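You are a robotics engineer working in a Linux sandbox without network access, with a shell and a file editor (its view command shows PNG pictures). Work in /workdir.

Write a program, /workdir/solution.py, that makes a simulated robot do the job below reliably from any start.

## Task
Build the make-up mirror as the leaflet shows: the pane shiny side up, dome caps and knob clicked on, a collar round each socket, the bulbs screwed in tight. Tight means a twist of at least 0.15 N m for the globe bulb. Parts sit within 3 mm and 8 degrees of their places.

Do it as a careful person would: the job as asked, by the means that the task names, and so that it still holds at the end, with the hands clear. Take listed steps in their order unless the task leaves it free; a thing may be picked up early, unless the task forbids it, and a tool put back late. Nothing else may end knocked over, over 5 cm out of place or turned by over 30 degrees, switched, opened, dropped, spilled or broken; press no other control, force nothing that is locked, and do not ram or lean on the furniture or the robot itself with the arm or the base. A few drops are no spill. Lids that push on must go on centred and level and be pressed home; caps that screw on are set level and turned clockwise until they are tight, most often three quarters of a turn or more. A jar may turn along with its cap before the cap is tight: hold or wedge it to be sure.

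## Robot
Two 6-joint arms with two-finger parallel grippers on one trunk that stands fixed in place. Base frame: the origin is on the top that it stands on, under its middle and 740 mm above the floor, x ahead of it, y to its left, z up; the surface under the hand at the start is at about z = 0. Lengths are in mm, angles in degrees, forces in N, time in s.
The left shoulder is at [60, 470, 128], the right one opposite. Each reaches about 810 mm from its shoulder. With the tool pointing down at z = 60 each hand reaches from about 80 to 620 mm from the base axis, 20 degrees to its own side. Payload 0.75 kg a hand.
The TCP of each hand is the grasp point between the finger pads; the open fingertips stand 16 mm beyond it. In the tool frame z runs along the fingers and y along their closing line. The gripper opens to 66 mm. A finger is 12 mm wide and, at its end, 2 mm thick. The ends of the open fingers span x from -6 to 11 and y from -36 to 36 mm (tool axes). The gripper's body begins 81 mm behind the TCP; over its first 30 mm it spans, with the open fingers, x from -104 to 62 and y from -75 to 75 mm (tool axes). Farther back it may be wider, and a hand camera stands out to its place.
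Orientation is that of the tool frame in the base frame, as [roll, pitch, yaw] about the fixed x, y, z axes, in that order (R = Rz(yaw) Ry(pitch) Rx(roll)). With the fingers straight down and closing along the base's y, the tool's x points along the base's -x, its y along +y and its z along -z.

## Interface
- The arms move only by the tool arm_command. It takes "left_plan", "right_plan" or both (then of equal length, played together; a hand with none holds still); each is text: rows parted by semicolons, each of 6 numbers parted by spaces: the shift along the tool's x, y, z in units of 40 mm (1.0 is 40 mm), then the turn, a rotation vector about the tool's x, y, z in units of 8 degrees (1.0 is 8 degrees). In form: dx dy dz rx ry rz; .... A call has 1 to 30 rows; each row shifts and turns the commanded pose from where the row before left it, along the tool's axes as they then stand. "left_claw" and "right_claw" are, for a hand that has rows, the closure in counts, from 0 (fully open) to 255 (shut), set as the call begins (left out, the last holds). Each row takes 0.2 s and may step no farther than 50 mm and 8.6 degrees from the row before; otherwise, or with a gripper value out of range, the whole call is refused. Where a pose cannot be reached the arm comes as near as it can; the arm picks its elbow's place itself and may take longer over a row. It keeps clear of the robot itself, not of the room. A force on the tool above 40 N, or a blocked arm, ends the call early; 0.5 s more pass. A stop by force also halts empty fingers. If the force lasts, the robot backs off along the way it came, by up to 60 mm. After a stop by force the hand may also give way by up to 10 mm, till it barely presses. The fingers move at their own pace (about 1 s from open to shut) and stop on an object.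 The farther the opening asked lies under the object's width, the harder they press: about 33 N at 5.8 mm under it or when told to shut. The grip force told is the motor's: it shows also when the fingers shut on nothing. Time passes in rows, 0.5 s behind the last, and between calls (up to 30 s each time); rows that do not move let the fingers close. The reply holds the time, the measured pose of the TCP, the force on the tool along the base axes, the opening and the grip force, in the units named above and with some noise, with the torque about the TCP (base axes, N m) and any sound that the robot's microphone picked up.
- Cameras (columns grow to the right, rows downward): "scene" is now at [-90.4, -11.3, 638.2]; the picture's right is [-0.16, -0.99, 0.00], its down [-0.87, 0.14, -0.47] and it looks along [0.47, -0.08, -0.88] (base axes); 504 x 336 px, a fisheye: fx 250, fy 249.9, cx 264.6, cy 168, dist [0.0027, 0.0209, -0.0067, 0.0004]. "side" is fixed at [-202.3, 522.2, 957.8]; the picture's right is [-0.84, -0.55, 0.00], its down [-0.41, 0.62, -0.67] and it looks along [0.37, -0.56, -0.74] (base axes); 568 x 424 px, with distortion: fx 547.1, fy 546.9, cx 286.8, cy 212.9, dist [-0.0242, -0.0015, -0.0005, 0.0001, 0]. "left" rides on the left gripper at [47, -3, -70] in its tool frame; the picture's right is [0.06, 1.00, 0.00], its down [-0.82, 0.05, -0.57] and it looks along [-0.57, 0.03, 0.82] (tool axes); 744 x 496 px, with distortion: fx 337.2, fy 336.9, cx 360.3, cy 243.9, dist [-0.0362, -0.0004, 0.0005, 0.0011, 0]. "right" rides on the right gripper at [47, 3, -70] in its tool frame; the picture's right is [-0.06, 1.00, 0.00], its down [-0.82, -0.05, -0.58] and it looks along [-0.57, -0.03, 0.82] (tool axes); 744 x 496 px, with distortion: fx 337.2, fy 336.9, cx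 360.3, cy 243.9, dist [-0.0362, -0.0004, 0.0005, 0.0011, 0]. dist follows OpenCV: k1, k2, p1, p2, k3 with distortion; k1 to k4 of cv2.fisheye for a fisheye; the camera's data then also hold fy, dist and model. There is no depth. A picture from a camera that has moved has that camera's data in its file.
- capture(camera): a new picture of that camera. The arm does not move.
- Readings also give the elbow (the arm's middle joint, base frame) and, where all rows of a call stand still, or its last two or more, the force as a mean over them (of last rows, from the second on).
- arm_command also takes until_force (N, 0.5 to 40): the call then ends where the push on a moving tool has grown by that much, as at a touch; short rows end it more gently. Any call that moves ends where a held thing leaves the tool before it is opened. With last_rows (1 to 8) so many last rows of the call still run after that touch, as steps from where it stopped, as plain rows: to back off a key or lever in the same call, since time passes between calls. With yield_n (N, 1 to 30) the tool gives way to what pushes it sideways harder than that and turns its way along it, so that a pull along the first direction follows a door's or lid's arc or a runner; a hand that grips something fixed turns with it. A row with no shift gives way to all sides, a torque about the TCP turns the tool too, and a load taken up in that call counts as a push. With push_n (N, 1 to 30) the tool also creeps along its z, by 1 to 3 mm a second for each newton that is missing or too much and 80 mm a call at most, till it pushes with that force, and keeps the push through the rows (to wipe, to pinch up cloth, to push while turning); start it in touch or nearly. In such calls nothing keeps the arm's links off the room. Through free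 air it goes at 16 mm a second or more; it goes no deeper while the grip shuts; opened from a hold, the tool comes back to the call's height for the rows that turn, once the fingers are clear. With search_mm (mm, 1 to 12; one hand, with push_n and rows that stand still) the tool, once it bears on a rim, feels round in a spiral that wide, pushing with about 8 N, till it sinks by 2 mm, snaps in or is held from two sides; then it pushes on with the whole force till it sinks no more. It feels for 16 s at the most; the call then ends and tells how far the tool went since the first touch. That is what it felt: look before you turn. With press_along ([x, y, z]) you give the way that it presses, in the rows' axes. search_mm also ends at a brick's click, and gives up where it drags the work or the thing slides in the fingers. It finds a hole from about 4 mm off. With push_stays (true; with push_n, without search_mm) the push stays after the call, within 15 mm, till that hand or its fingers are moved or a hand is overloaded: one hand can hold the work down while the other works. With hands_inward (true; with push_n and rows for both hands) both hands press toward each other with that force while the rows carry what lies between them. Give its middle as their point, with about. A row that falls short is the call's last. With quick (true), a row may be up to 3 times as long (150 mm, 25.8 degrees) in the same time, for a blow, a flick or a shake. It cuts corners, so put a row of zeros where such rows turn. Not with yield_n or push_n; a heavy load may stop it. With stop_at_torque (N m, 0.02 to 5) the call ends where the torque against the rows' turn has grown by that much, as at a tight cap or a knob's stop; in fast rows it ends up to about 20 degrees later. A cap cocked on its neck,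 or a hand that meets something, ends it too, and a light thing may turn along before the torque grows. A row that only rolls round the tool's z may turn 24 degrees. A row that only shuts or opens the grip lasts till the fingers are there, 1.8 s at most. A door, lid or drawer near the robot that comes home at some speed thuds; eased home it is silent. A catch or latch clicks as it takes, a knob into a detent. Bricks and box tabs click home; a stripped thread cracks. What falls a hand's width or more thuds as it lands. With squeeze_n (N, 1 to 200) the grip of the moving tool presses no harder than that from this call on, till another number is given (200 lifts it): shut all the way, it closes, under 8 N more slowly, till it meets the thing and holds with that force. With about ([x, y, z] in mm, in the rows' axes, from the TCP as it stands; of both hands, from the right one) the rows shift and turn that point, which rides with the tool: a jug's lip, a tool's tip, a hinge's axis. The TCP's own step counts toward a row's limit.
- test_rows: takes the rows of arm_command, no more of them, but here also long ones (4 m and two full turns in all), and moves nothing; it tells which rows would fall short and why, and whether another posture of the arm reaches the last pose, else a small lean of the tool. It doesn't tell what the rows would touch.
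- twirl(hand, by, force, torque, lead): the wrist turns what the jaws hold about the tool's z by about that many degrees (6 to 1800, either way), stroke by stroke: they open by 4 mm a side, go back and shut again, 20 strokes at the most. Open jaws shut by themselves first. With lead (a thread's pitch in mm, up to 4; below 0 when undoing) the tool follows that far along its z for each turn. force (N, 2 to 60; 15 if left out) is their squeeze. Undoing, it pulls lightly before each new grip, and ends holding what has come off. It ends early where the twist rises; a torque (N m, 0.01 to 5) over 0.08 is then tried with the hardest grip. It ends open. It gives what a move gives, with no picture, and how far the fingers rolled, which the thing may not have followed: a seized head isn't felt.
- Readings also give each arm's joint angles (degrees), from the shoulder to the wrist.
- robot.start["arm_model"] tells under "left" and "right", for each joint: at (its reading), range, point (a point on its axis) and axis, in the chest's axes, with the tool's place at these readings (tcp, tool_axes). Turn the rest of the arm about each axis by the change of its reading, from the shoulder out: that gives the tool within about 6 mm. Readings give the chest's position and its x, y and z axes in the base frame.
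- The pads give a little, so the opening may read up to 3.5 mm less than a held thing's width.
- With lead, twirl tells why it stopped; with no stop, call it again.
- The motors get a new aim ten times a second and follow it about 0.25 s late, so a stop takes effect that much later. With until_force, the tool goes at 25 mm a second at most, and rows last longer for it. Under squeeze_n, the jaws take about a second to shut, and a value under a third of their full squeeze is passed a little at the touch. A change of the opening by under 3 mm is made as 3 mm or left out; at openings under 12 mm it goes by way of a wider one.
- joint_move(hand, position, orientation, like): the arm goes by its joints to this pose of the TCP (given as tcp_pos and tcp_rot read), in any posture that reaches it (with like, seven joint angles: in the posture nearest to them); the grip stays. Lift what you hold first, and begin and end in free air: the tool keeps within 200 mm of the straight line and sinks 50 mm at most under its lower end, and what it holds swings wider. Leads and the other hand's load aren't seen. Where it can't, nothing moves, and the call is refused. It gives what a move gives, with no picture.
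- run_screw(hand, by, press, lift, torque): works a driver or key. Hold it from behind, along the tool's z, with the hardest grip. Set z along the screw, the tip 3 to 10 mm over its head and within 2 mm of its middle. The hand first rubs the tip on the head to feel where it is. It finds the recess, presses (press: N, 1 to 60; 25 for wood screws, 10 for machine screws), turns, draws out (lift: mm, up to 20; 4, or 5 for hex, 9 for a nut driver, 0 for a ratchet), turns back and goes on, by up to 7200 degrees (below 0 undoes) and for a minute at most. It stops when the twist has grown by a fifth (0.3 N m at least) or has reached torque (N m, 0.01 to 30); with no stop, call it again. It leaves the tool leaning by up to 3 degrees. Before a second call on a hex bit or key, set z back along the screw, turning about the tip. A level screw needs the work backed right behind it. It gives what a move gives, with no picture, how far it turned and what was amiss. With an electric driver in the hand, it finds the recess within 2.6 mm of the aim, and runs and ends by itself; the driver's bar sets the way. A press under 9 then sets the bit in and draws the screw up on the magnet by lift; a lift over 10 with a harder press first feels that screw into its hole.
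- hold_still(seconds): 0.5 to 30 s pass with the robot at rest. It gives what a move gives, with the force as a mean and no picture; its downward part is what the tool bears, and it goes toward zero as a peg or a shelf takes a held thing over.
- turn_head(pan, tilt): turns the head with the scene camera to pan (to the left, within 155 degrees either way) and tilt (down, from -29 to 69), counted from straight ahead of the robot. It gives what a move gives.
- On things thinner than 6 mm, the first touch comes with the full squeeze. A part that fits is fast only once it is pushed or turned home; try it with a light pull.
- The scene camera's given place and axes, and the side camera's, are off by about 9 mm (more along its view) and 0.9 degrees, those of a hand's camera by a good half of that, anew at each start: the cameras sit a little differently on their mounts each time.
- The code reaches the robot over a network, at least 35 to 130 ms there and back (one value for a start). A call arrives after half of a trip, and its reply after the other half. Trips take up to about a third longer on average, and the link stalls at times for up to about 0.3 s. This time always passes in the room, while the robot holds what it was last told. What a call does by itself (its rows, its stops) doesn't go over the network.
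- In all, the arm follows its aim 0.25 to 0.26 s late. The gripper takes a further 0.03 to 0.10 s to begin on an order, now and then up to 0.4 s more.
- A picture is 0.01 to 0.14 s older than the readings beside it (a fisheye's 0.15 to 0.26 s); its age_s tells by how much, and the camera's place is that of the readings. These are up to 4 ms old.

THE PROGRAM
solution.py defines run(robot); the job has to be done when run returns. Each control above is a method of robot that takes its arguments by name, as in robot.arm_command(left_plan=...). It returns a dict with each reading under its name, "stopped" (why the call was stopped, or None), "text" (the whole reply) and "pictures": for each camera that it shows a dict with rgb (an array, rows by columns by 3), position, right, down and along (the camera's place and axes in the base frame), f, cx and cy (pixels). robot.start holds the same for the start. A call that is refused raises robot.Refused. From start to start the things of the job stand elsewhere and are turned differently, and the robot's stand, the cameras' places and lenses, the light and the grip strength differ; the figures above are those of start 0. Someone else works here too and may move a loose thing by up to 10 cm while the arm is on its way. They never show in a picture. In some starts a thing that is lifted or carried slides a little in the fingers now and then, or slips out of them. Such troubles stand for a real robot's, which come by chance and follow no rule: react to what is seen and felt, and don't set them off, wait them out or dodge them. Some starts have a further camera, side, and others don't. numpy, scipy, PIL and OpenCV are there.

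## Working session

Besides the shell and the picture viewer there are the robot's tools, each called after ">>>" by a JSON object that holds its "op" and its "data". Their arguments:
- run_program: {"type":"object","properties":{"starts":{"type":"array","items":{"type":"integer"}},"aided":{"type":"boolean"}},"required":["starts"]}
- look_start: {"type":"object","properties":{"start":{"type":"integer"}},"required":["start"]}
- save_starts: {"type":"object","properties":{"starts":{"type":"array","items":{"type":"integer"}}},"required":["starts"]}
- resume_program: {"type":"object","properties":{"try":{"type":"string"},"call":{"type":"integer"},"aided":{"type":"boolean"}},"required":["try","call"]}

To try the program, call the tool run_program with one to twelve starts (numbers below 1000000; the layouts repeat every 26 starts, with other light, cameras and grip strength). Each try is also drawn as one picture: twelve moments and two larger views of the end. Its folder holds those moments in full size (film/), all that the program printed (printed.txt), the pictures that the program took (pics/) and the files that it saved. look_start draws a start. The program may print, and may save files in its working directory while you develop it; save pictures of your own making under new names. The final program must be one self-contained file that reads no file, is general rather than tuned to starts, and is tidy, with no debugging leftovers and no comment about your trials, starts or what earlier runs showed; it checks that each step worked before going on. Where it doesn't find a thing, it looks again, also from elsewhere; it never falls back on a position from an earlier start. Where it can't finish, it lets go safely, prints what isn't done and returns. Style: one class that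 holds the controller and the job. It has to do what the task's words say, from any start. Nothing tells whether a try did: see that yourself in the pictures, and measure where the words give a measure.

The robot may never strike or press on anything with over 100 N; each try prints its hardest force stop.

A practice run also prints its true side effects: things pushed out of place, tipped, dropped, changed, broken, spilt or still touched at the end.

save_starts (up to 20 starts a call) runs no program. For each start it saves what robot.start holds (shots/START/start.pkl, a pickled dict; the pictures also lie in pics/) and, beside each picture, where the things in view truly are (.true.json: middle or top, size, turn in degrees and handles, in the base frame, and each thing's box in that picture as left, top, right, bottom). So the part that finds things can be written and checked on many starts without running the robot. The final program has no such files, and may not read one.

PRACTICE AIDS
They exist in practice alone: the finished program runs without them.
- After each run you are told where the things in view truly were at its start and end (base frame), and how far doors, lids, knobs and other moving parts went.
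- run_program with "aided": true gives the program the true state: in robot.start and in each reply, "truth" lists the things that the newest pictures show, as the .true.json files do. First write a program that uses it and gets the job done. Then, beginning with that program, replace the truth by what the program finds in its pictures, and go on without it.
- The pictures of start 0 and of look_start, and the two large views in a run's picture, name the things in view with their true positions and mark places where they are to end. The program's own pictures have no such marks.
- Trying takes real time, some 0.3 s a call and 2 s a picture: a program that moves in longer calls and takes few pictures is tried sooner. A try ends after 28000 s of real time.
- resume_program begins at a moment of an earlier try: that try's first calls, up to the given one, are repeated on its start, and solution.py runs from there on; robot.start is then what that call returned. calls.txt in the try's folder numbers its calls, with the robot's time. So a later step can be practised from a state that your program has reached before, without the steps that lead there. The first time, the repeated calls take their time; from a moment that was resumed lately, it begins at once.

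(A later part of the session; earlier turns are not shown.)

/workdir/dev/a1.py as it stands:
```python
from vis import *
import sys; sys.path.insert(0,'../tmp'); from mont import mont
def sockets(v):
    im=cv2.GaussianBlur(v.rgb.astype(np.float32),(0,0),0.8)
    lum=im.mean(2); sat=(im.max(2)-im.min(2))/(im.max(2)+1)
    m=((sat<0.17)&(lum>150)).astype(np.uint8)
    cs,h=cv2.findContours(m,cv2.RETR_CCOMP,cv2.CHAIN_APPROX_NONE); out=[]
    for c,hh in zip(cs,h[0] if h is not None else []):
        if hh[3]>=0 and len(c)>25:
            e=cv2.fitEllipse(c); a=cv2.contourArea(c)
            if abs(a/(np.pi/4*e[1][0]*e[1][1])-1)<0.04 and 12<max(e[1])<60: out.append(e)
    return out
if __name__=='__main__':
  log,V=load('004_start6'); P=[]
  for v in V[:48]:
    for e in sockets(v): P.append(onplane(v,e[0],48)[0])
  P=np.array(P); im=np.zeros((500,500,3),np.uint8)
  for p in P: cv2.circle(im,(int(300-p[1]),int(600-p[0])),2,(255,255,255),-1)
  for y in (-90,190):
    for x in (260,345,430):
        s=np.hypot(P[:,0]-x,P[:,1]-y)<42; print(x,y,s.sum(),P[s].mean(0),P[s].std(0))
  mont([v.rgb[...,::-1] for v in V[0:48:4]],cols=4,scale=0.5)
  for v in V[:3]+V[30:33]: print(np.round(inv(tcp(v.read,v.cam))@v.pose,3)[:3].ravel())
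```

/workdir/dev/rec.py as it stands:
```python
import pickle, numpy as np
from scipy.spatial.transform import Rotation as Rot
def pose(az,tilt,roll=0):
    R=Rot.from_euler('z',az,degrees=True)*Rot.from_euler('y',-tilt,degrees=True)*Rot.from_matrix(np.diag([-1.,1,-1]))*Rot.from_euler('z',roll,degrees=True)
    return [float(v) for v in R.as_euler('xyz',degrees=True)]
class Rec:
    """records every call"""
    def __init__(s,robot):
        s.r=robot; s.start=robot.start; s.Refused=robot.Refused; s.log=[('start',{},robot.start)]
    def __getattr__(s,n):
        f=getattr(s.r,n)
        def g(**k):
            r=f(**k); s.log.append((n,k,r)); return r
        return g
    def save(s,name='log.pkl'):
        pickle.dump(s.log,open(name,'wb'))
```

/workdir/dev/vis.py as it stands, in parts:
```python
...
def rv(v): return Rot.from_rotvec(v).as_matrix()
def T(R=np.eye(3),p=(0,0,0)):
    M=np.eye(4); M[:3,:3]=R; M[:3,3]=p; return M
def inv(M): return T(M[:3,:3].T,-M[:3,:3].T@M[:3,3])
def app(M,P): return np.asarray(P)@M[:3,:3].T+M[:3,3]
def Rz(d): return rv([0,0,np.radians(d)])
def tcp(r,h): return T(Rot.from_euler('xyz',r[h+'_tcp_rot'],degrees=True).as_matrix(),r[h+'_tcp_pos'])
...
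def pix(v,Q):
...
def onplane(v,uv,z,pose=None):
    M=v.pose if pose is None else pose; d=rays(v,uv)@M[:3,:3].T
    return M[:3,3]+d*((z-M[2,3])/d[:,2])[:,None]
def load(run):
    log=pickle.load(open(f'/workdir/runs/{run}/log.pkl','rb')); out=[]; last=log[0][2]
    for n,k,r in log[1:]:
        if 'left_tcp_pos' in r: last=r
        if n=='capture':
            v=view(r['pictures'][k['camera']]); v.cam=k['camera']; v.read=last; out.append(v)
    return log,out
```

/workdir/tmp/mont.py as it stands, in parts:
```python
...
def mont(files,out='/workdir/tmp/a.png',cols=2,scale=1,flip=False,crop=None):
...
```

View /workdir/tmp/a.png

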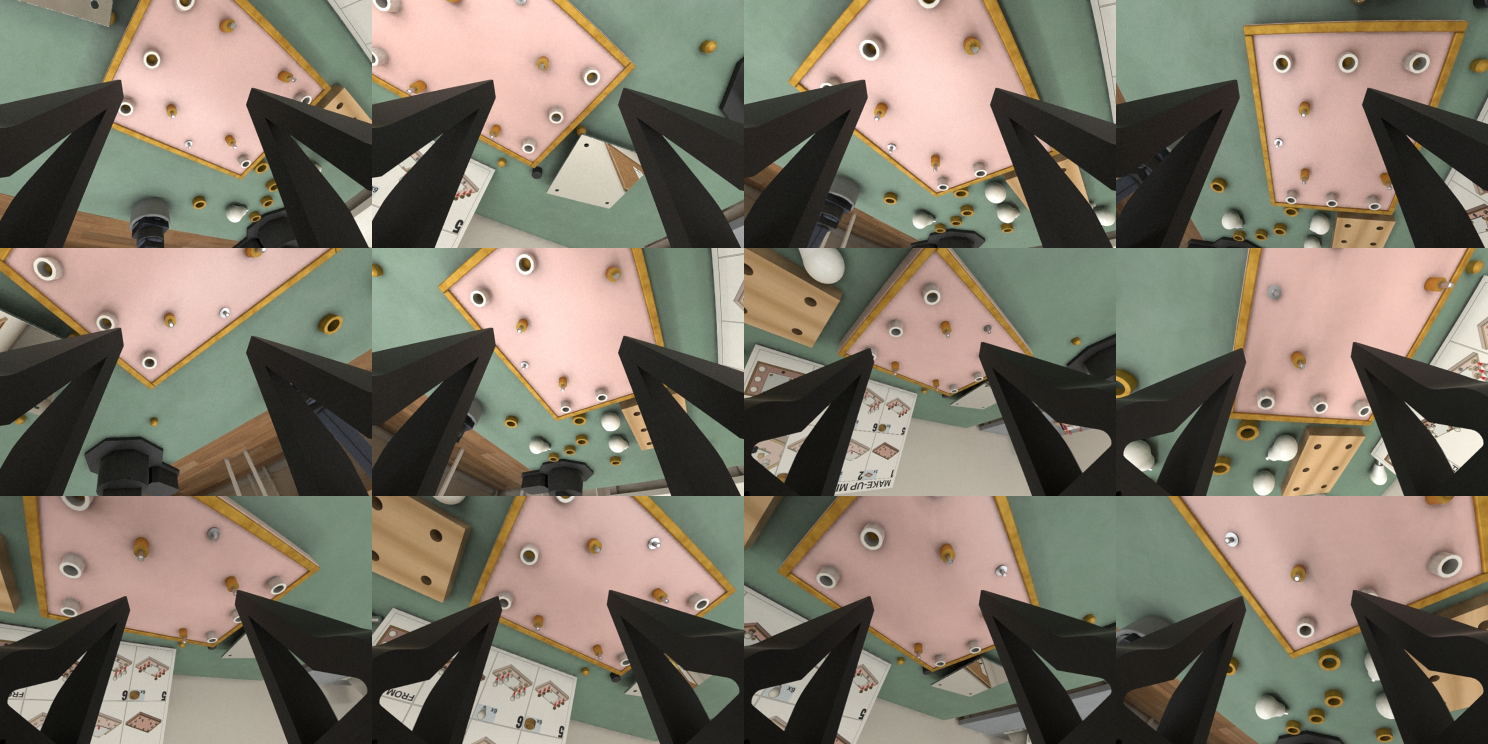

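```bash
cd /workdir/dev; cat >> vis.py <<'E'
def step(x,w): return np.clip(0.5+x/w,0,1)
def classes(v):
    im=cv2.GaussianBlur(v.rgb.astype(np.float32),(0,0),0.7); v.im=im
    R,G,B=cv2.split(im+6); lum=(R+G+B)/3
    yel=np.log(G/B); red=np.log(R/G)
    v.lum=lum; v.yel=yel; v.red=red
    v.m=dict(gold=step(yel-0.5,0.4),white=step(0.12-red,0.12)*step(red+0.05,0.08)*step(lum-110,60),bright=np.clip(lum/160,0,2),notpink=step(0.15-red,0.2))
def sample(im,uv): return cv2.remap(im,uv[...,0].astype(np.float32),uv[...,1].astype(np.float32),cv2.INTER_LINEAR,borderMode=cv2.BORDER_REPLICATE)
def edges(v,uv,n,mask,reach):
    """mask is high inside, n points outward"""
    t=np.arange(-reach-2,reach+2.01,0.5); S=uv[:,None]+n[:,None]*t[None,:,None]
    c=sample(v.im,S); m=sample(mask,S)
    g=np.linalg.norm(c[:,5:-3]-c[:,3:-5],axis=2); drop=m[:,:-8]-m[:,8:]
    sc=g*np.clip(drop,0,1); sc[drop<0.2]=0
    tt=t[4:-4]; sc=sc*np.exp(-0.5*(tt/(reach*0.9))**2)
    k=np.clip(sc.argmax(1),2,len(tt)-3); i=np.arange(len(k))
    k=np.clip(k+np.stack([g[i,k-1],g[i,k],g[i,k+1]],1).argmax(1)-1,1,len(tt)-2)
    a,b,cc=g[i,k-1],g[i,k],g[i,k+1]; den=a-2*b+cc
    off=tt[k]+0.5*np.clip(0.5*(a-cc)/np.minimum(den,-1e-6),-1,1)
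    h,w=v.lum.shape
    ok=(sc.max(1)>1.5)&(b>=a)&(b>=cc)&(uv[:,0]>3)&(uv[:,1]>3)&(uv[:,0]<w-4)&(uv[:,1]<h-4)
    f=uv+n*off[:,None]
    if getattr(v,'hidden',None) is not None: ok&=(sample(v.hidden,f)<0.1)&(sample(v.hidden,uv)<0.1)
    return f,ok
def ring(c,r,n=32):
    a=np.arange(n)*2*np.pi/n; d=np.c_[np.cos(a),np.sin(a),0*a]
    return np.asarray(c,float)+r*d, np.c_[-d[:,1],d[:,0],0*a], d
def line(a,b,out,n):
    a,b=np.asarray(a,float),np.asarray(b,float); s=(np.arange(n)+.5)/n
    return a+s[:,None]*(b-a), np.tile((b-a)/np.linalg.norm(b-a),(n,1)), np.tile(out,(n,1)).astype(float)
def normals(v,M,P,Tn,O):
    uv=pix(v,app(M,P)); t=pix(v,app(M,P+0.1*Tn))-uv; o=pix(v,app(M,P+0.1*O))-uv
    n=np.c_[t[:,1],-t[:,0]]; n/=np.linalg.norm(n,axis=1,keepdims=True)+1e-12
    return uv,n*np.sign((n*o).sum(1))[:,None]
def outline(v,M,c,rings,n=40):
    P=np.vstack([ring(np.add(c,[0,0,h]),r,64)[0] for r,h in rings]); uv=pix(v,app(M,P))
    k=cv2.convexHull(uv.astype(np.float32),returnPoints=False)[:,0]; k=np.r_[k,k[0]]
    s=np.r_[0,np.cumsum(np.linalg.norm(np.diff(uv[k],axis=0),axis=1))]; q=(np.arange(n)+.5)/n*s[-1]
    at=lambda q:np.stack([np.interp(q%s[-1],s,P[k,j]) for j in range(3)],1)
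    Q=at(q); u=pix(v,app(M,Q)); t=pix(v,app(M,at(q+0.7)))-pix(v,app(M,at(q-0.7))); nn=np.c_[t[:,1],-t[:,0]]; nn/=np.linalg.norm(nn,axis=1,keepdims=True)+1e-12
    return Q,u,nn*np.sign((nn*(u-u.mean(0))).sum(1))[:,None]
def delta(x): return T(rv(x[3:6]),x[:3])
E
cat > a2.py <<'E'
from vis import *
from a1 import sockets
from scipy.optimize import least_squares
import sys; sys.path.insert(0,'../tmp'); from mont import mont
G=dict(su=135,sv=80,sv0=0,sz=48,sro=12,sri=8,bu=163,bv=118,bz=33,bw=10,pu=70,pv=75,pv0=15,pr=7,pz=48,zb=30,nr=3,nz=62,kv=-98,kr=7,kz=32,kt=44)
def contours(v,M,G):
    out=[]; cam=inv(M)[:3,3]
    for su in(-1,1):
        for sv in(-1,0,1):
            c=[su*G['su'],sv*G['sv']+G['sv0'],G['sz']]
            P,Tn,O=ring(c,G['sri']); uv,n=normals(v,M,P,Tn,-O); out.append((P,uv,n,'bright',dict(su=[su,0,0],sv=[0,sv,0],sv0=[0,1,0],sz=[0,0,1],sri=O)))
            P,Tn,O=ring(c,G['sro']); k=(O*(cam-P)).sum(1)<0; P,Tn,O=P[k],Tn[k],O[k]
            if k.sum(): uv,n=normals(v,M,P,Tn,O); out.append((P,uv,n,'white',dict(su=[su,0,0],sv=[0,sv,0],sv0=[0,1,0],sz=[0,0,1],sro=O)))
        for sv in(-1,1):
            c=np.array([su*G['pu'],sv*G['pv']+G['pv0'],0])
            P,uv,n=outline(v,M,c,[(G['pr'],G['zb']),(G['pr'],G['pz'])],30); O=(P-c)*[1,1,0]/G['pr']; s=((P[:,2]-G['zb'])/(G['pz']-G['zb']))[:,None]
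            out.append((P,uv,n,'gold',dict(pu=[su,0,0],pv=[0,sv,0],pv0=[0,1,0],pr=O,pz=s*[0,0,1],zb=(1-s)*[0,0,1])))
    for ax,(a,b,ka) in enumerate([(G['bu'],G['bv'],'bu'),(G['bv'],G['bu'],'bv')]):
        e=np.eye(3)[ax]; f=np.eye(3)[1-ax]
        for s in(-1,1):
            for o,w in((-1,0),(1,G['bw'])):
                c=e*s*(a+w)+[0,0,G['bz']]
                if (cam-c)@(e*s*o)>0: continue
                P,Tn,O=line(c-f*b,c+f*b,e*s*o,30); uv,n=normals(v,M,P,Tn,O); out.append((P,uv,n,'gold',{ka:e*s,'bz':[0,0,1],'bw':e*s*(w>0)}))
    c=np.array([0,G['kv'],0]); P,uv,n=outline(v,M,c,[(G['kr'],G['zb']),(G['kr'],G['kz'])],24); s=((P[:,2]-G['zb'])/(G['kz']-G['zb']))[:,None]
    out.append((P,uv,n,'notpink',dict(kv=[0,1,0],kr=(P-c)*[1,1,0]/G['kr'],kz=s*[0,0,1],zb=(1-s)*[0,0,1])))
    return out
def measure(v,M,G,reach):
    R=[]
    for P,uv,n,m,D in contours(v,M,G):
        f,ok=edges(v,uv,n,v.m[m],reach); ok&=app(M,P)[:,2]>60
        R.append((P[ok],f[ok],n[ok],np.stack([np.broadcast_to(np.array(D.get(k,[0,0,0]),float),P.shape)[ok] for k in G],1)))
    return [np.concatenate(x) for x in zip(*R)]
def draw(v,M,G):
    im=cv2.resize(v.rgb[...,::-1].copy(),None,fx=2,fy=2,interpolation=cv2.INTER_CUBIC)
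    for P,uv,n,m,D in contours(v,M,G):
        for u in uv:
            if abs(u).max()<2000: cv2.circle(im,tuple(int(round((a*2+.5)*8)) for a in u),8,(255,0,0),-1,shift=3)
    return im
if __name__=='__main__':
  V=[]
  for run,F in(('004_start6',T(Rz(-90),[345,50,0])),('004_start7',T(Rz(-90),[345,50,0])),('004_start17',T(Rz(-90),[338,16,0]))):
    for v in load(run)[1][:48]:
        classes(v); v.hidden=cv2.dilate(cv2.morphologyEx((v.lum<62).astype(np.uint8),cv2.MORPH_OPEN,np.ones((25,25))),np.ones((9,9))).astype(np.float32)
        v.hidden=np.maximum(v.hidden,cv2.dilate(((v.lum<55)&(v.yel<0.4)).astype(np.uint8),np.ones((3,3)))*(cv2.dilate(v.hidden,np.ones((71,71)))))
        v.F=F; v.run=run; M=inv(v.pose)@F; S=np.array([[a*G['su'],b*G['sv'],G['sz']] for a in(-1,1) for b in(-1,0,1)])
        E=np.array([e[0] for e in sockets(v)])
        if len(E)<3: continue
        W=app(inv(F),onplane(v,E,48)); k=np.linalg.norm(W[:,None]-S,axis=2); ok=k.min(1)<45; k=k.argmin(1)[ok]; E=E[ok]
        if len(set(k))<3: continue
        r=least_squares(lambda x:np.r_[(pix(v,app(delta(x)@M,S[k]))-E).ravel(),x[:3]/10,x[3:]/0.05],np.zeros(6)); v.M=delta(r.x)@M
        V.append(v)
  print(len(V)); keys=list(G); free=[k for k in keys if k not in('su','sz','sv0','nr','nz','kt')]
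  for it,reach in enumerate([20,20,14,10,10,6,6,4,3,3,3]):
    H=np.eye(len(free))*1; g=np.zeros(len(free)); st=[]
    for v in V:
        P,f,n,D=measure(v,v.M,G,reach); res=lambda M,P:((pix(v,app(M,P))-f)*n).sum(1); r=res(v.M,P)
        J=np.stack([(res(delta(np.eye(6)[j]*1e-4)@v.M,P)-r)/1e-4 for j in range(6)],1); K=np.stack([(res(v.M,P+D[:,keys.index(k)]*1e-3)-r)/1e-3 for k in free],1)
        w=1/(1+(r/(reach/5))**2); A=np.linalg.inv((J.T*w)@J+np.diag([1e-2]*3+[100]*3)); B=(J.T*w)@K; b=(J.T*w)@r
        v.rms=np.median(abs(r)); v.n=len(r)
        if it<4 or v.rms<1: H+=(K.T*w)@K-B.T@A@B; g+=(K.T*w)@r-B.T@A@b
        st.append((A,B,b))
    d=-np.linalg.solve(H,g)
    for k,x in zip(free,d): G[k]+=x
    for v,(A,B,b) in zip(V,st): v.M=delta(-A@(b+B@d))@v.M
    print(reach,np.round(np.percentile([v.rms for v in V],[10,50,90]),2))
  print({k:round(float(x),2) for k,x in G.items()})
  pickle.dump([(v.run,v.cam,v.read,v.pose,v.F@inv(v.M),v.rms,v.n) for v in V],open('ba.pkl','wb'))
  cv2.imwrite('../tmp/a.png',draw(V[3],V[3].M,G))
E
time python3 a2.py
```

```text
94Traceback (most recent call last):
  File "/workdir/dev/a2.py", line 57, in <module>
    P,f,n,D=measure(v,v.M,G,reach); res=lambda M,P:((pix(v,app(M,P))-f)*n).sum(1); r=res(v.M,P)
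            ~~~~~~~^^^^^^^^^^^^^^^
  File "/workdir/dev/a2.py", line 31, in measure
    f,ok=edges(v,uv,n,v.m[m],reach); ok&=app(M,P)[:,2]>60
         ~~~~~^^^^^^^^^^^^^^^^^^^^^
  File "/workdir/dev/vis.py", line 60, in edges
    if getattr(v,'hidden',None) is not None: ok&=(sample(v.hidden,f)<0.1)&(sample(v.hidden,uv)<0.1)
                                             ^^^^^^^^^^^^^^^^^^^^^^^^^^^^^^^^^^^^^^^^^^^^^^^^^^^^^^
ValueError: non-broadcastable output operand with shape (32,) doesn't match the broadcast shape (32,32)

real	0m11.394s
user	0m9.414s
sys	0m2.040s
```

View /workdir/tmp/a.png

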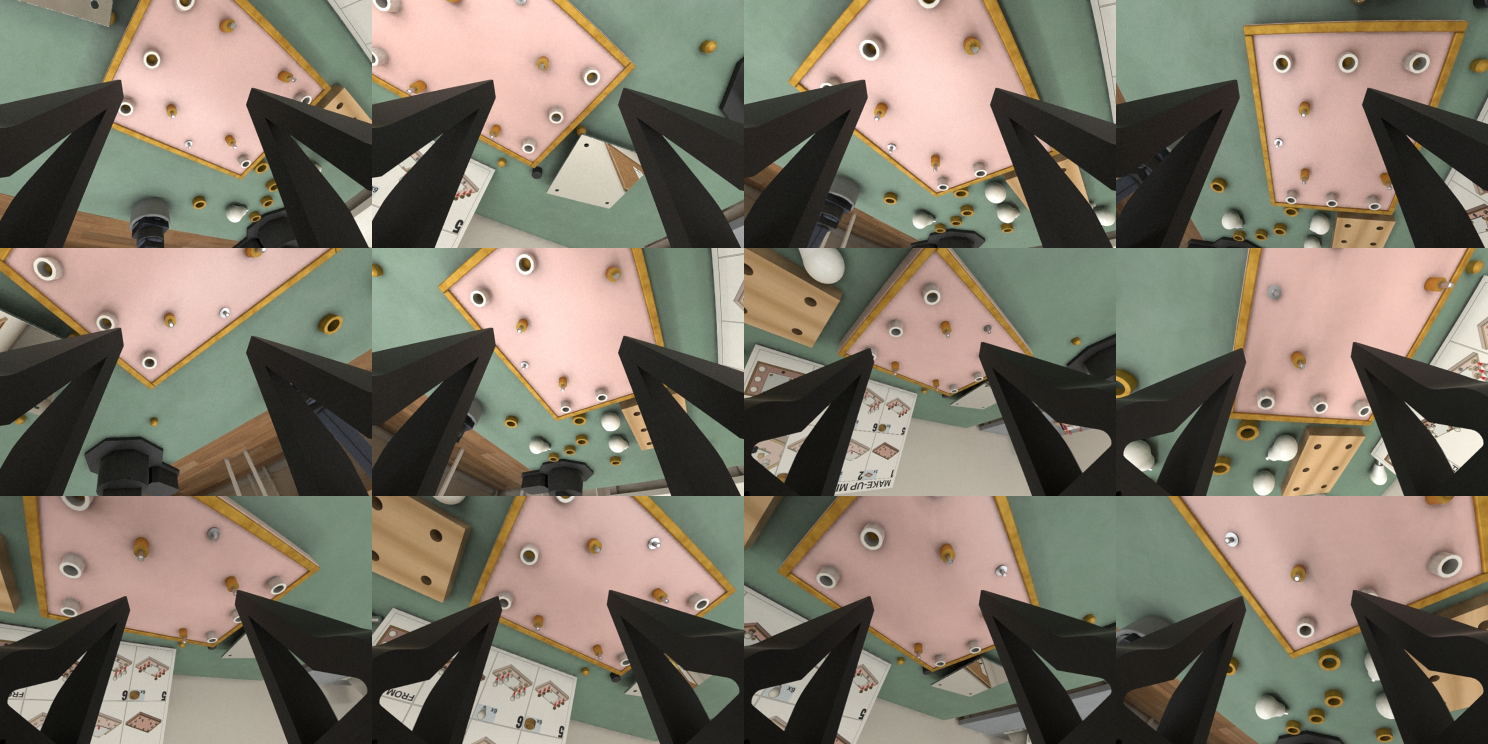

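```bash
cd /workdir/dev; sed -i 's/(sample(v.hidden,f)<0.1)&(sample(v.hidden,uv)<0.1)/(sample(v.hidden,f[None])[0]<0.1)\&(sample(v.hidden,uv[None])[0]<0.1)/' vis.py; time python3 a2.py
```

```text
94
20 [1.46 1.87 2.69]
20 [0.33 0.45 0.75]
14 [0.21 0.27 0.35]
10 [0.15 0.2  0.26]
10 [0.14 0.18 0.24]
6 [0.13 0.17 0.23]
6 [0.13 0.16 0.21]
4 [0.12 0.16 0.2 ]
3 [0.12 0.15 0.19]
3 [0.12 0.15 0.19]
3 [0.12 0.14 0.18]
{'su': 135.0, 'sv': 83.11, 'sv0': 0.0, 'sz': 48.0, 'sro': 11.28, 'sri': 7.55, 'bu': 169.32, 'bv': 122.53, 'bz': 32.78, 'bw': 11.04, 'pu': 68.55, 'pv': 73.75, 'pv0': 18.75, 'pr': 8.26, 'pz': 46.08, 'zb': 29.68, 'nr': 3.0, 'nz': 62.0, 'kv': -102.07, 'kr': 6.55, 'kz': 36.86, 'kt': 44.0}
real	0m24.493s
user	0m22.520s
sys	0m1.957s
```

```bash
cd /workdir/dev; python3 - <<'E'
import re
s=open('a2.py').read()
s=s.replace("G=dict(su=135,sv=80,sv0=0,sz=48,sro=12,sri=8,bu=163,bv=118,bz=33,bw=10,pu=70,pv=75,pv0=15,pr=7,pz=48,zb=30,nr=3,nz=62,kv=-98,kr=7,kz=32,kt=44)","G=dict(su=130,sv=80,sv0=0,sz=48,sro=11,sri=7.3,bu=163,bv=118,bz=33,bw=10,pu=66,pv=71,pv0=18,pr=8,pz=46,zb=30,nr=3,nz=62,kv=-98,kr=7,kz=33,kt=44)")
s=s.replace("enumerate([20,20,14,10,10,6,6,4,3,3,3])","enumerate([12,10,6,4,3,2,2,2])")
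s=s.replace("  cv2.imwrite('../tmp/a.png',draw(V[3],V[3].M,G))","  pickle.dump(G,open('G.pkl','wb')); pickle.dump([(v.rgb,v.f,v.c,v.dist,v.M) for v in V],open('views.pkl','wb'))")
open('a2.py','w').write(s)
E
python3 a2.py | tail -2; cat > a3.py <<'E'
from vis import *
import sys; sys.path.insert(0,'../tmp'); from mont import mont
V=[NS(rgb=a,f=b,c=c,dist=d,M=e,fish=False) for a,b,c,d,e in pickle.load(open('views.pkl','rb'))]
def patch(v,c,size=40,N=320):
    """resample the picture on the vertical plane through c that faces the camera; returns image, mm grid"""
    cam=inv(v.M)[:3,3]; d=cam-c; d[2]=0; d/=np.linalg.norm(d); e=np.cross([0,0,1],d)
    g=(np.arange(N)-N/2+.5)*size/N; P=c+g[None,:,None]*e-g[:,None,None]*np.array([0,0,1.])
    return sample(v.rgb.astype(np.float32),pix(v,app(v.M,P)))
out=[]
for cs in([[a*66,18+b*71,48] for a in(-1,1) for b in(-1,1)],[[0,-98,40]]):
  L=[]
  for v in V:
    for c in cs:
        c=np.array(c,float); cam=inv(v.M)[:3,3]; d=cam-c; el=np.degrees(np.arcsin(d[2]/np.linalg.norm(d))); u=pix(v,app(v.M,c))
        if 30<u[0]<710 and 30<u[1]<460 and app(v.M,c)[2]>50:
            p=patch(v,c)
            if (p.mean(2)<55).mean()<0.01 and p[-40:,:,0].mean()>p[-40:,:,1].mean()+20: L.append((el,np.linalg.norm(d),p))
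  L.sort(key=lambda x:x[0])
  for grp in (L[:6],L[6:20]):
    print(np.mean([l[0] for l in grp])); im=np.mean([l[2] for l in grp],0).astype(np.uint8)[...,::-1].copy()
    for z in range(-18,20,2):
        y=int(160-z*8); cv2.line(im,(0,y),(15,y),(0,0,0),1); cv2.putText(im,str(int(cs[0][2]+z)),(17,y+4),0,0.35,(0,0,0)); cv2.line(im,(150,y),(156,y),(255,0,0),1); cv2.line(im,(y,0),(y,10),(0,0,0))
    out.append(im)
mont(out,cols=4,scale=1.15)
E
python3 a3.py
```

```text
2 [0.11 0.14 0.18]
{'su': 130.0, 'sv': 80.03, 'sv0': 0.0, 'sz': 48.0, 'sro': 10.87, 'sri': 7.27, 'bu': 163.05, 'bv': 117.97, 'bz': 33.31, 'bw': 10.66, 'pu': 66.01, 'pv': 71.03, 'pv0': 18.06, 'pr': 7.94, 'pz': 46.16, 'zb': 30.25, 'nr': 3.0, 'nz': 62.0, 'kv': -98.12, 'kr': 6.77, 'kz': 34.15, 'kt': 44.0}
25.908829612033887
30.34845784952642
37.99554578490363
43.221625374544764
```

View /workdir/tmp/a.png

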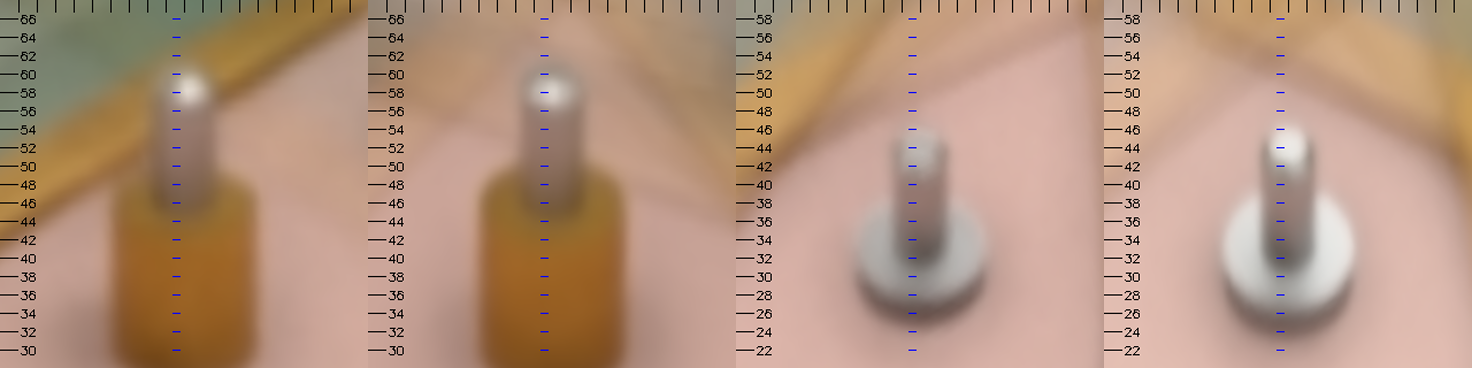

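```bash
cd /workdir/dev; cat > kin.py <<'E'
from vis import *
def chain(hand,q):
    """axes, points of six joints and the tool; q in degrees (7 readings)"""
    sg=1 if hand=='left' else -1; q=np.radians(q)
    p=np.array([60,470.*sg,128]); ax=[];pt=[]
    R=rv([0,0,-sg*q[0]]); ax.append(np.array([0,0,-sg*1.])); pt.append(p)
    R=R@rv([0,q[1],0]); ax.append(R[:,1]); pt.append(p); p=p+R@[59.55,0,300]
    R=R@rv([0,q[3]-np.pi/2,0]); ax.append(R[:,1]); pt.append(p); p=p+R@[300,0,0]
    R=R@rv([-sg*q[4],0,0]); ax.append(-sg*R[:,0]); pt.append(p)
    R=R@rv([0,q[5],0]); ax.append(R[:,1]); pt.append(p)
    R=R@rv([-sg*q[6],0,0]); ax.append(-sg*R[:,0]); pt.append(p)
    return np.array(ax),np.array(pt),T(R@np.array([[0,0,1],[0,1,0],[-1,0,0.]]),p+R@[199.8,0,0])
def vec(M): return np.r_[M[:3,3],np.degrees(Rot.from_matrix(M[:3,:3]).as_rotvec())]
E
cat > a4.py <<'E'
from kin import *
np.set_printoptions(precision=2,suppress=True,linewidth=170)
D=pickle.load(open('ba.pkl','rb'))
for run in('004_start6','004_start7','004_start17'):
  for h in('left','right'):
    d=[x for x in D if x[0]==run and x[1]==h]
    a=np.array([vec(inv(chain(h,x[2][h+'_joint angles'])[2])@tcp(x[2],h)) for x in d]); print(run,h,len(d),'fk vs tcp',a.mean(0),a.std(0))
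    a=np.array([vec(inv(tcp(x[2],h))@x[3]) for x in d]); print('   cam in tcp',a.mean(0),a.std(0))
    a=np.array([vec(inv(chain(h,x[2][h+'_joint angles'])[2])@x[3]) for x in d]); print('   cam in fk',a.mean(0),a.std(0))
    a=np.array([np.r_[x[4][:3,3]+[0,0,2]-x[3][:3,3],np.degrees(Rot.from_matrix(x[4][:3,:3]@x[3][:3,:3].T).as_rotvec())] for x in d]); print('   true-read cam',a.mean(0),a.std(0))
E
python3 a4.py
```

```text
004_start6 left 16 fk vs tcp [-0.15 -0.04 -0.04  0.02 -0.06 -0.05] [0.18 0.2  0.28 0.04 0.05 0.05]
   cam in tcp [ 47.67  -2.84 -69.46 -28.06 -26.43  83.65] [0.77 0.75 0.2  0.05 0.04 0.03]
   cam in fk [ 47.59  -2.89 -69.46 -28.1  -26.48  83.58] [0.85 0.84 0.25 0.07 0.06 0.04]
   true-read cam [ 6.39  6.12 -5.05  0.88  5.12  3.81] [5.98 5.85 4.21 0.43 0.38 0.42]
004_start6 right 16 fk vs tcp [-0.03 -0.06 -0.11  0.01 -0.02  0.05] [0.24 0.26 0.27 0.05 0.03 0.05]
   cam in tcp [ 47.33   2.85 -69.85 -26.87 -28.54  90.22] [0.68 0.68 0.19 0.06 0.05 0.04]
   cam in fk [ 47.32   2.84 -69.94 -26.88 -28.58  90.26] [0.68 0.66 0.3  0.06 0.05 0.04]
   true-read cam [-6.69  3.27  9.08  2.25 -0.93  0.99] [4.76 3.8  2.49 0.44 0.57 0.2 ]
004_start7 left 15 fk vs tcp [-0.11  0.02 -0.09 -0.01 -0.06 -0.05] [0.2  0.2  0.34 0.06 0.06 0.04]
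   cam in tcp [ 46.88  -3.22 -69.22 -28.08 -26.44  83.56] [1.06 0.94 0.25 0.04 0.06 0.03]
   cam in fk [ 46.84  -3.25 -69.26 -28.14 -26.47  83.5 ] [1.11 0.96 0.35 0.08 0.06 0.04]
   true-read cam [ 3.73  5.98  0.21 -0.88  2.6   2.15] [5.81 5.28 2.72 0.51 0.36 0.19]
004_start7 right 12 fk vs tcp [-0.05 -0.06 -0.12 -0.01 -0.07  0.05] [0.23 0.16 0.31 0.05 0.05 0.05]
   cam in tcp [ 47.08   2.69 -69.49 -26.87 -28.5   90.15] [0.85 0.84 0.18 0.07 0.06 0.03]
   cam in fk [ 47.1    2.66 -69.56 -26.92 -28.55  90.19] [0.76 0.83 0.34 0.09 0.05 0.04]
   true-read cam [ 3.62 -6.82  3.79  1.37  3.52  0.13] [3.15 3.08 2.97 0.53 0.2  0.41]
004_start17 left 16 fk vs tcp [-0.07  0.03 -0.12  0.   -0.05 -0.03] [0.2  0.23 0.21 0.04 0.05 0.05]
   cam in tcp [ 47.2   -2.34 -69.11 -28.1  -26.44  83.65] [0.87 0.87 0.16 0.04 0.04 0.03]
   cam in fk [ 47.19  -2.34 -69.19 -28.14 -26.47  83.61] [0.81 0.9  0.21 0.06 0.06 0.04]
   true-read cam [-1.9   2.54  6.32 -0.28  1.27  1.91] [2.28 2.66 1.01 0.24 0.24 0.12]
004_start17 right 19 fk vs tcp [-0.06 -0.16 -0.08  0.01 -0.03  0.05] [0.25 0.29 0.3  0.04 0.05 0.05]
   cam in tcp [ 47.29   2.98 -69.58 -26.87 -28.54  90.21] [0.83 0.71 0.15 0.05 0.06 0.03]
   cam in fk [ 47.27   2.88 -69.63 -26.88 -28.58  90.25] [0.87 0.79 0.31 0.05 0.06 0.04]
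   true-read cam [ 4.85 -2.06 -4.65 -2.47 -1.13 -0.49] [3.25 4.17 1.77 0.67 0.69 0.41]
```

```bash
cd /workdir/dev; cat > a5.py <<'E'
from kin import *
from scipy.optimize import least_squares
np.set_printoptions(precision=2,suppress=True,linewidth=170)
D=pickle.load(open('ba.pkl','rb'))
for run in('004_start6','004_start7','004_start17'):
  for h in('left','right'):
    d=[x for x in D if x[0]==run and x[1]==h and x[5]<0.25 and x[6]>100]
    C=[T(np.eye(3),[0,0,2])@x[4] for x in d]; A=[tcp(x[2],h) for x in d]; Q=[x[2][h+'_joint angles'] for x in d]; CH=[chain(h,q) for q in Q]
    M0=inv(A[0])@d[0][3]
    # camera reading against tcp reading
    r=least_squares(lambda x:np.concatenate([app(a,x[:3])+x[3:]-dd[3][:3,3] for a,dd in zip(A,d)]),np.zeros(6)); print(run,h,len(d),'mount,world off',r.x,r.fun.std())
    M0[:3,3]=r.x[:3]
    def m1(x,i): return T(rv(x[3:6]/57.3)@A[i][:3,:3],A[i][:3,3]+x[:3])
    def jac(i):
        ax,pt,_=CH[i]; return np.cross(ax,A[i][:3,3]-pt).T/57.3,ax.T/57.3
    def m2(x,i):
        Jp,Jr=jac(i); return T(rv(x[3:6]/57.3+Jr@x[6:12])@A[i][:3,:3],A[i][:3,3]+x[:3]+Jp@x[6:12])
    def m3(x,i):
        Jp,Jr=jac(i); return T(rv(x[3:6]/57.3+Jr@x[6:12])@A[i][:3,:3],A[i][:3,3]+x[:3]+Jp@x[12:18])
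    def m4(x,i):
        Jp,Jr=jac(i); p=(A[i][:3,3]-np.mean([a[:3,3] for a in A],0))/100; return T(rv((x[3:6]+x[6:15].reshape(3,3)@p)/57.3)@A[i][:3,:3],A[i][:3,3]+x[:3]+x[15:24].reshape(3,3)@p)
    for nm,m,n in(('const',m1,6),('joint',m2,12),('sep',m3,18),('lin',m4,24)):
        def res(x): return np.array([vec(inv(m(x,i))@C[i]@inv(M0@delta(x[-6:]*[1,1,1,1/57.3,1/57.3,1/57.3]))) for i in range(len(d))])
        r=least_squares(lambda x:np.r_[(res(x)*[1,1,1,4,4,4]).ravel(),x*0.02],np.zeros(n+6)); print('  ',nm,res(r.x).std(0),r.x if n<18 else '')
E
python3 a5.py
```

```text
004_start6 left 16 mount,world off [ 47.27  -2.86 -69.94   0.49   0.97  -0.55] 0.17859735319900227
   const [1.22 1.4  1.79 0.32 0.34 0.4 ] [ 4.06 11.77  8.37  1.11  4.88  1.85 -4.87 -2.42 15.82 -0.29  1.16 -1.62]
   joint [0.33 0.34 0.32 0.05 0.06 0.04] [11.87  0.68  0.67 -0.15  0.4  -0.34 -1.21 -0.02 -0.16  2.55  4.02  2.73 -2.35  1.9   8.12 -0.04 -0.06 -0.05]
   sep [0.32 0.34 0.32 0.05 0.06 0.04] 
   lin [0.42 0.81 1.72 0.2  0.17 0.36] 
004_start6 right 16 mount,world off [ 47.28   2.84 -70.07  -0.78  -0.47  -0.36] 0.12910951606333437
   const [0.88 1.2  1.1  0.32 0.22 0.1 ] [-5.57  7.31  2.38  2.42 -0.83  0.07 -1.94 -0.68 -9.3   0.6   0.5  -0.7 ]
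   joint [0.17 0.14 0.41 0.03 0.04 0.05] [-9.16 -2.56 -1.74  0.29  0.85 -0.39  0.36  0.08 -1.01 -0.32 -1.79 -0.28 -1.24 -1.71 -7.3   0.43  0.44 -0.51]
   sep [0.18 0.16 0.36 0.03 0.04 0.04] 
   lin [0.19 0.39 0.76 0.09 0.07 0.11] 
004_start7 left 15 mount,world off [ 47.2   -2.93 -69.91  -1.27  -0.75  -0.73] 0.13886777756350632
   const [0.59 0.91 0.74 0.14 0.11 0.18] [ 1.54  5.09  5.15 -0.74  2.64  1.8  -6.63 -1.83  5.3  -0.48  0.52 -0.15]
   joint [0.26 0.3  0.34 0.08 0.1  0.03] [ 5.98  0.96  0.02 -0.16  0.58  0.31 -0.7  -0.57  0.37  1.88  1.06  2.42 -4.5  -0.21  1.88 -0.39 -0.63  1.26]
   sep [0.26 0.25 0.34 0.07 0.09 0.03] 
   lin [0.25 0.32 0.63 0.07 0.1  0.12] 
004_start7 right 12 mount,world off [ 47.22   2.82 -70.25   1.25   0.07  -0.66] 0.14266137664359738
   const [0.91 0.55 1.04 0.24 0.25 0.38] [ 0.54 -6.67  7.46  1.41  4.02 -2.09  1.8  -0.95  5.12 -0.43  1.26 -1.93]
   joint [0.24 0.33 0.52 0.02 0.03 0.04] [ 6.17 -3.69 -1.08  0.45  0.86 -0.25 -0.78 -0.51 -0.14  3.02  1.5  -1.89  3.77  1.55  1.64 -0.3  -0.24  0.55]
   sep [0.27 0.34 0.48 0.02 0.03 0.04] 
   lin [0.45 0.41 0.79 0.06 0.08 0.2 ] 
004_start17 left 16 mount,world off [ 47.27  -2.85 -69.94   1.35  -0.36  -0.7 ] 0.11798735557559827
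   const [0.35 0.44 0.38 0.05 0.06 0.11] [-0.39  0.68  1.59 -0.27  1.15  0.6  -2.84  1.05 -4.48  0.22  0.82 -1.01]
   joint [0.17 0.21 0.18 0.06 0.05 0.03] [ 1.33  1.06  0.56  0.07  0.09 -0.08 -0.22  0.11 -0.18  1.01  0.4   1.79 -1.48  1.54 -5.42  0.26 -0.06  0.09]
   sep [0.16 0.19 0.18 0.05 0.04 0.03] 
   lin [0.23 0.23 0.3  0.05 0.05 0.06] 
004_start17 right 19 mount,world off [ 47.26   2.89 -69.95  -0.78   0.74  -0.36] 0.1506549755066129
   const [2.7  0.84 1.24 0.27 0.81 0.38] [ 4.38 -4.61  2.2  -2.67 -1.35  1.31 -2.64 -1.88  7.82 -0.   -0.79  1.73]
   joint [0.16 0.17 0.33 0.03 0.04 0.04] [ 4.72  1.71  0.27  0.12  0.55 -0.27  0.83 -0.14  0.07 -3.02  1.67 -2.4  -1.17 -0.88  6.47 -0.11 -2.    3.09]
   sep [0.17 0.18 0.29 0.03 0.03 0.04] 
   lin [1.76 0.92 0.78 0.21 0.58 0.2 ] 
```

```bash
cd /workdir
cat > solution.py <<'E'
import sys; sys.path.insert(0,'/workdir/dev')
from rec import *
def run(robot):
    R=Rec(robot); h='right'
    def pr(tag,r): print('%-10s'%tag,r['time'],r[h+'_tcp_pos'],r[h+'_tcp_rot'],r[h+'_force'],r.get(h+'_mean force',''),r['stopped'] or '')
    def rows(tag,rs,**k):
        r=R.arm_command(right_plan=';'.join(' '.join('%.4f'%x for x in np.r_[np.array(d[:3])/40,np.array(d[3:] or [0,0,0])/8]) for d in rs),**k); pr(tag,r); return r
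    for p in ([420,-60,140],[300,-420,140]):
        print('goal',p)
        pr('jm',R.joint_move(hand=h,position=p,orientation=pose(0,0)))
        for i in range(3): pr('hold',R.hold_still(seconds=1))
        for i in range(3): rows('zero',[[0,0,0]])
        for ax in range(3):
            for s in (1,1,1,1,1,-1,-1,-1,-1,-1):
                rows('ax%d %d'%(ax,s),[list(np.eye(3)[ax]*s)])
        rows('down',[[0,0,10]]*3); rows('up',[[0,0,-10]]*3); rows('down',[[0,0,10]]*3); pr('hold',R.hold_still(seconds=5))
    pr('jm',R.joint_move(hand=h,position=[150,-60,60],orientation=pose(60,0)))
    rows('shut',[[0,0,0]],right_claw=255)
    r=rows('touch',[[0,0,10]]*7,until_force=4); print(r['text'])
    for i in range(8): rows('press',[[0,0,2]])
    r=rows('up',[[0,0,-10]]*3)
    r=rows('push',[[0,0,0]]*10,push_n=10); print(r['text'])
    r=rows('zero',[[0,0,0]])
    r=rows('up',[[0,0,-10]]*3)
    R.save()
E
```

```text
(no output)
```

>>> {"op": "run_program", "data": {"starts": [6]}}

```text
start 6: the program crashed; ended at 83 s after 83 calls; force stops 0; side effects: none; picture: runs/005_start6/film.png
truly, at the start (base frame, mm): mirror frame middle [345.0, 50.0, 31.0], turned -90.0 degrees; mirror pane middle [415.0, 349.0, 33.0], turned -74.0 degrees; socket collar middle [86.0, -333.0, 8.0], turned -109.0 degrees; socket collar middle [256.0, -173.0, 8.0], turned -25.0 degrees; socket collar middle [159.0, -312.0, 8.0], turned -91.0 degrees; socket collar middle [82.0, -105.0, 8.0], turned 63.0 degrees; socket collar middle [220.0, -270.0, 8.0], turned 169.0 degrees; socket collar middle [268.0, -442.0, 8.0], turned -78.0 degrees; dome cap middle [124.0, 303.0, 8.0], turned 8.0 degrees; dome cap middle [358.0, 253.0, 8.0], turned -151.0 degrees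; dome cap middle [530.0, 171.0, 8.0], turned -19.0 degrees; dome cap middle [330.0, 486.0, 8.0], turned -158.0 degrees; dimmer knob middle [507.0, 251.0, 9.0], turned -17.0 degrees; globe bulb middle [321.0, -215.0, 18.0], turned -114.0 degrees; globe bulb middle [625.0, -304.0, 18.0], turned 107.0 degrees; globe bulb middle [96.0, -238.0, 18.0], turned -73.0 degrees
truly, at the end (base frame, mm): mirror frame middle [345.0, 50.0, 31.0], turned -90.0 degrees; mirror pane middle [415.0, 349.0, 33.0], turned -74.0 degrees; socket collar middle [86.0, -333.0, 8.0], turned -109.0 degrees; socket collar middle [256.0, -173.0, 8.0], turned -25.0 degrees; socket collar middle [159.0, -312.0, 8.0], turned -91.0 degrees; socket collar middle [82.0, -105.0, 8.0], turned 63.0 degrees; socket collar middle [220.0, -270.0, 8.0], turned 169.0 degrees; socket collar middle [268.0, -442.0, 8.0], turned -78.0 degrees; dome cap middle [124.0, 303.0, 8.0], turned 8.0 degrees; dome cap middle [358.0, 253.0, 8.0], turned -151.0 degrees; dome cap middle [530.0, 171.0, 8.0], turned -19.0 degrees; dome cap middle [330.0, 486.0, 8.0], turned -158.0 degrees; dimmer knob middle [507.0, 251.0, 9.0], turned -17.0 degrees; globe bulb middle [321.0, -215.0, 18.0], turned -114.0 degrees; globe bulb middle [625.0, -304.0, 18.0], turned 107.0 degrees; globe bulb middle [96.0, -238.0, 18.0], turned -73.0 degrees
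 -1.6, -2.0]  
ax1 1      61.1 [295.3, -417.4, 135.5] [-179.6, -1.0, 180.0] [-7.4, -2.7, -1.2]  
ax1 1      61.9 [295.4, -416.7, 135.5] [-179.6, -1.0, 180.0] [-6.7, -1.8, -1.8]  
ax1 -1     62.7 [295.6, -416.6, 135.6] [-179.6, -1.0, 180.0] [-7.0, -1.4, -1.1]  
ax1 -1     63.5 [295.9, -417.2, 135.7] [-179.7, -1.0, 179.9] [-3.9, 0.2, -3.9]  
ax1 -1     64.2 [296.2, -417.8, 135.8] [-179.7, -1.0, 179.9] [-3.4, -0.3, -1.0]  
ax1 -1     65.0 [296.4, -418.7, 135.8] [-179.7, -1.0, 179.9] [-4.5, -0.6, -1.4]  
ax1 -1     65.8 [296.7, -419.6, 135.9] [-179.7, -0.9, 179.9] [-2.4, 0.5, -1.0]  
ax2 1      66.6 [297.0, -420.1, 136.0] [-179.7, -0.9, 179.9] [0.3, 0.2, 1.0]  
ax2 1      67.4 [297.9, -420.1, 135.8] [-179.7, -0.7, 179.9] [0.0, -1.4, 2.6]  
ax2 1      68.1 [298.5, -419.7, 135.7] [-179.8, -0.4, 179.9] [1.6, -1.0, 3.1]  
ax2 1      68.9 [299.3, -419.4, 135.2] [-179.8, -0.3, 179.9] [-0.2, -0.1, 5.0]  
ax2 1      69.7 [299.6, -419.8, 134.9] [-179.8, -0.3, 179.9] [1.8, 1.1, 5.5]  
ax2 -1     70.5 [299.5, -419.8, 134.8] [-179.8, -0.3, 179.9] [0.5, 0.1, 2.7]  
ax2 -1     71.2 [299.5, -419.9, 134.7] [-179.8, -0.3, 179.9] [-0.7, 0.4, 1.5]  
ax2 -1     72.0 [298.6, -420.2, 134.6] [-179.8, -0.5, 179.9] [2.4, 1.2, 0.2]  
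ax2 -1     72.8 [298.1, -420.4, 134.6] [-179.7, -0.7, 179.9] [0.6, -0.2, -2.5]  
ax2 -1     73.6 [297.5, -420.8, 134.8] [-179.7, -0.9, 179.9] [-1.5, 0.0, -4.1]  
down       74.7 [299.6, -419.9, 110.6] [-179.8, -0.2, 179.9] [0.7, 0.7, 5.5]  
up         75.9 [296.0, -421.0, 131.8] [-179.5, -1.6, 179.9] [1.6, -0.5, -6.6]  
down       77.1 [299.2, -420.2, 110.5] [-179.8, -0.2, 179.9] [1.0, 0.7, 6.1]  
hold       82.7 [298.5, -420.3, 109.5] [-179.8, -0.4, 179.9] [-0.4, -0.2, 3.4] [0.43, 0.16, 4.77] 
Traceback (most recent call last):
  File "solution.py", line 17, in run
    pr('jm',R.joint_move(hand=h,position=[150,-60,60],orientation=pose(60,0)))
            ~~~~~~~~~~~~^^^^^^^^^^^^^^^^^^^^^^^^^^^^^^^^^^^^^^^^^^^^^^^^^^^^^
  File "/workdir/dev/rec.py", line 13, in g
    r=f(**k); s.log.append((n,k,r)); return r
Refused: it found no way there; nothing moved
```

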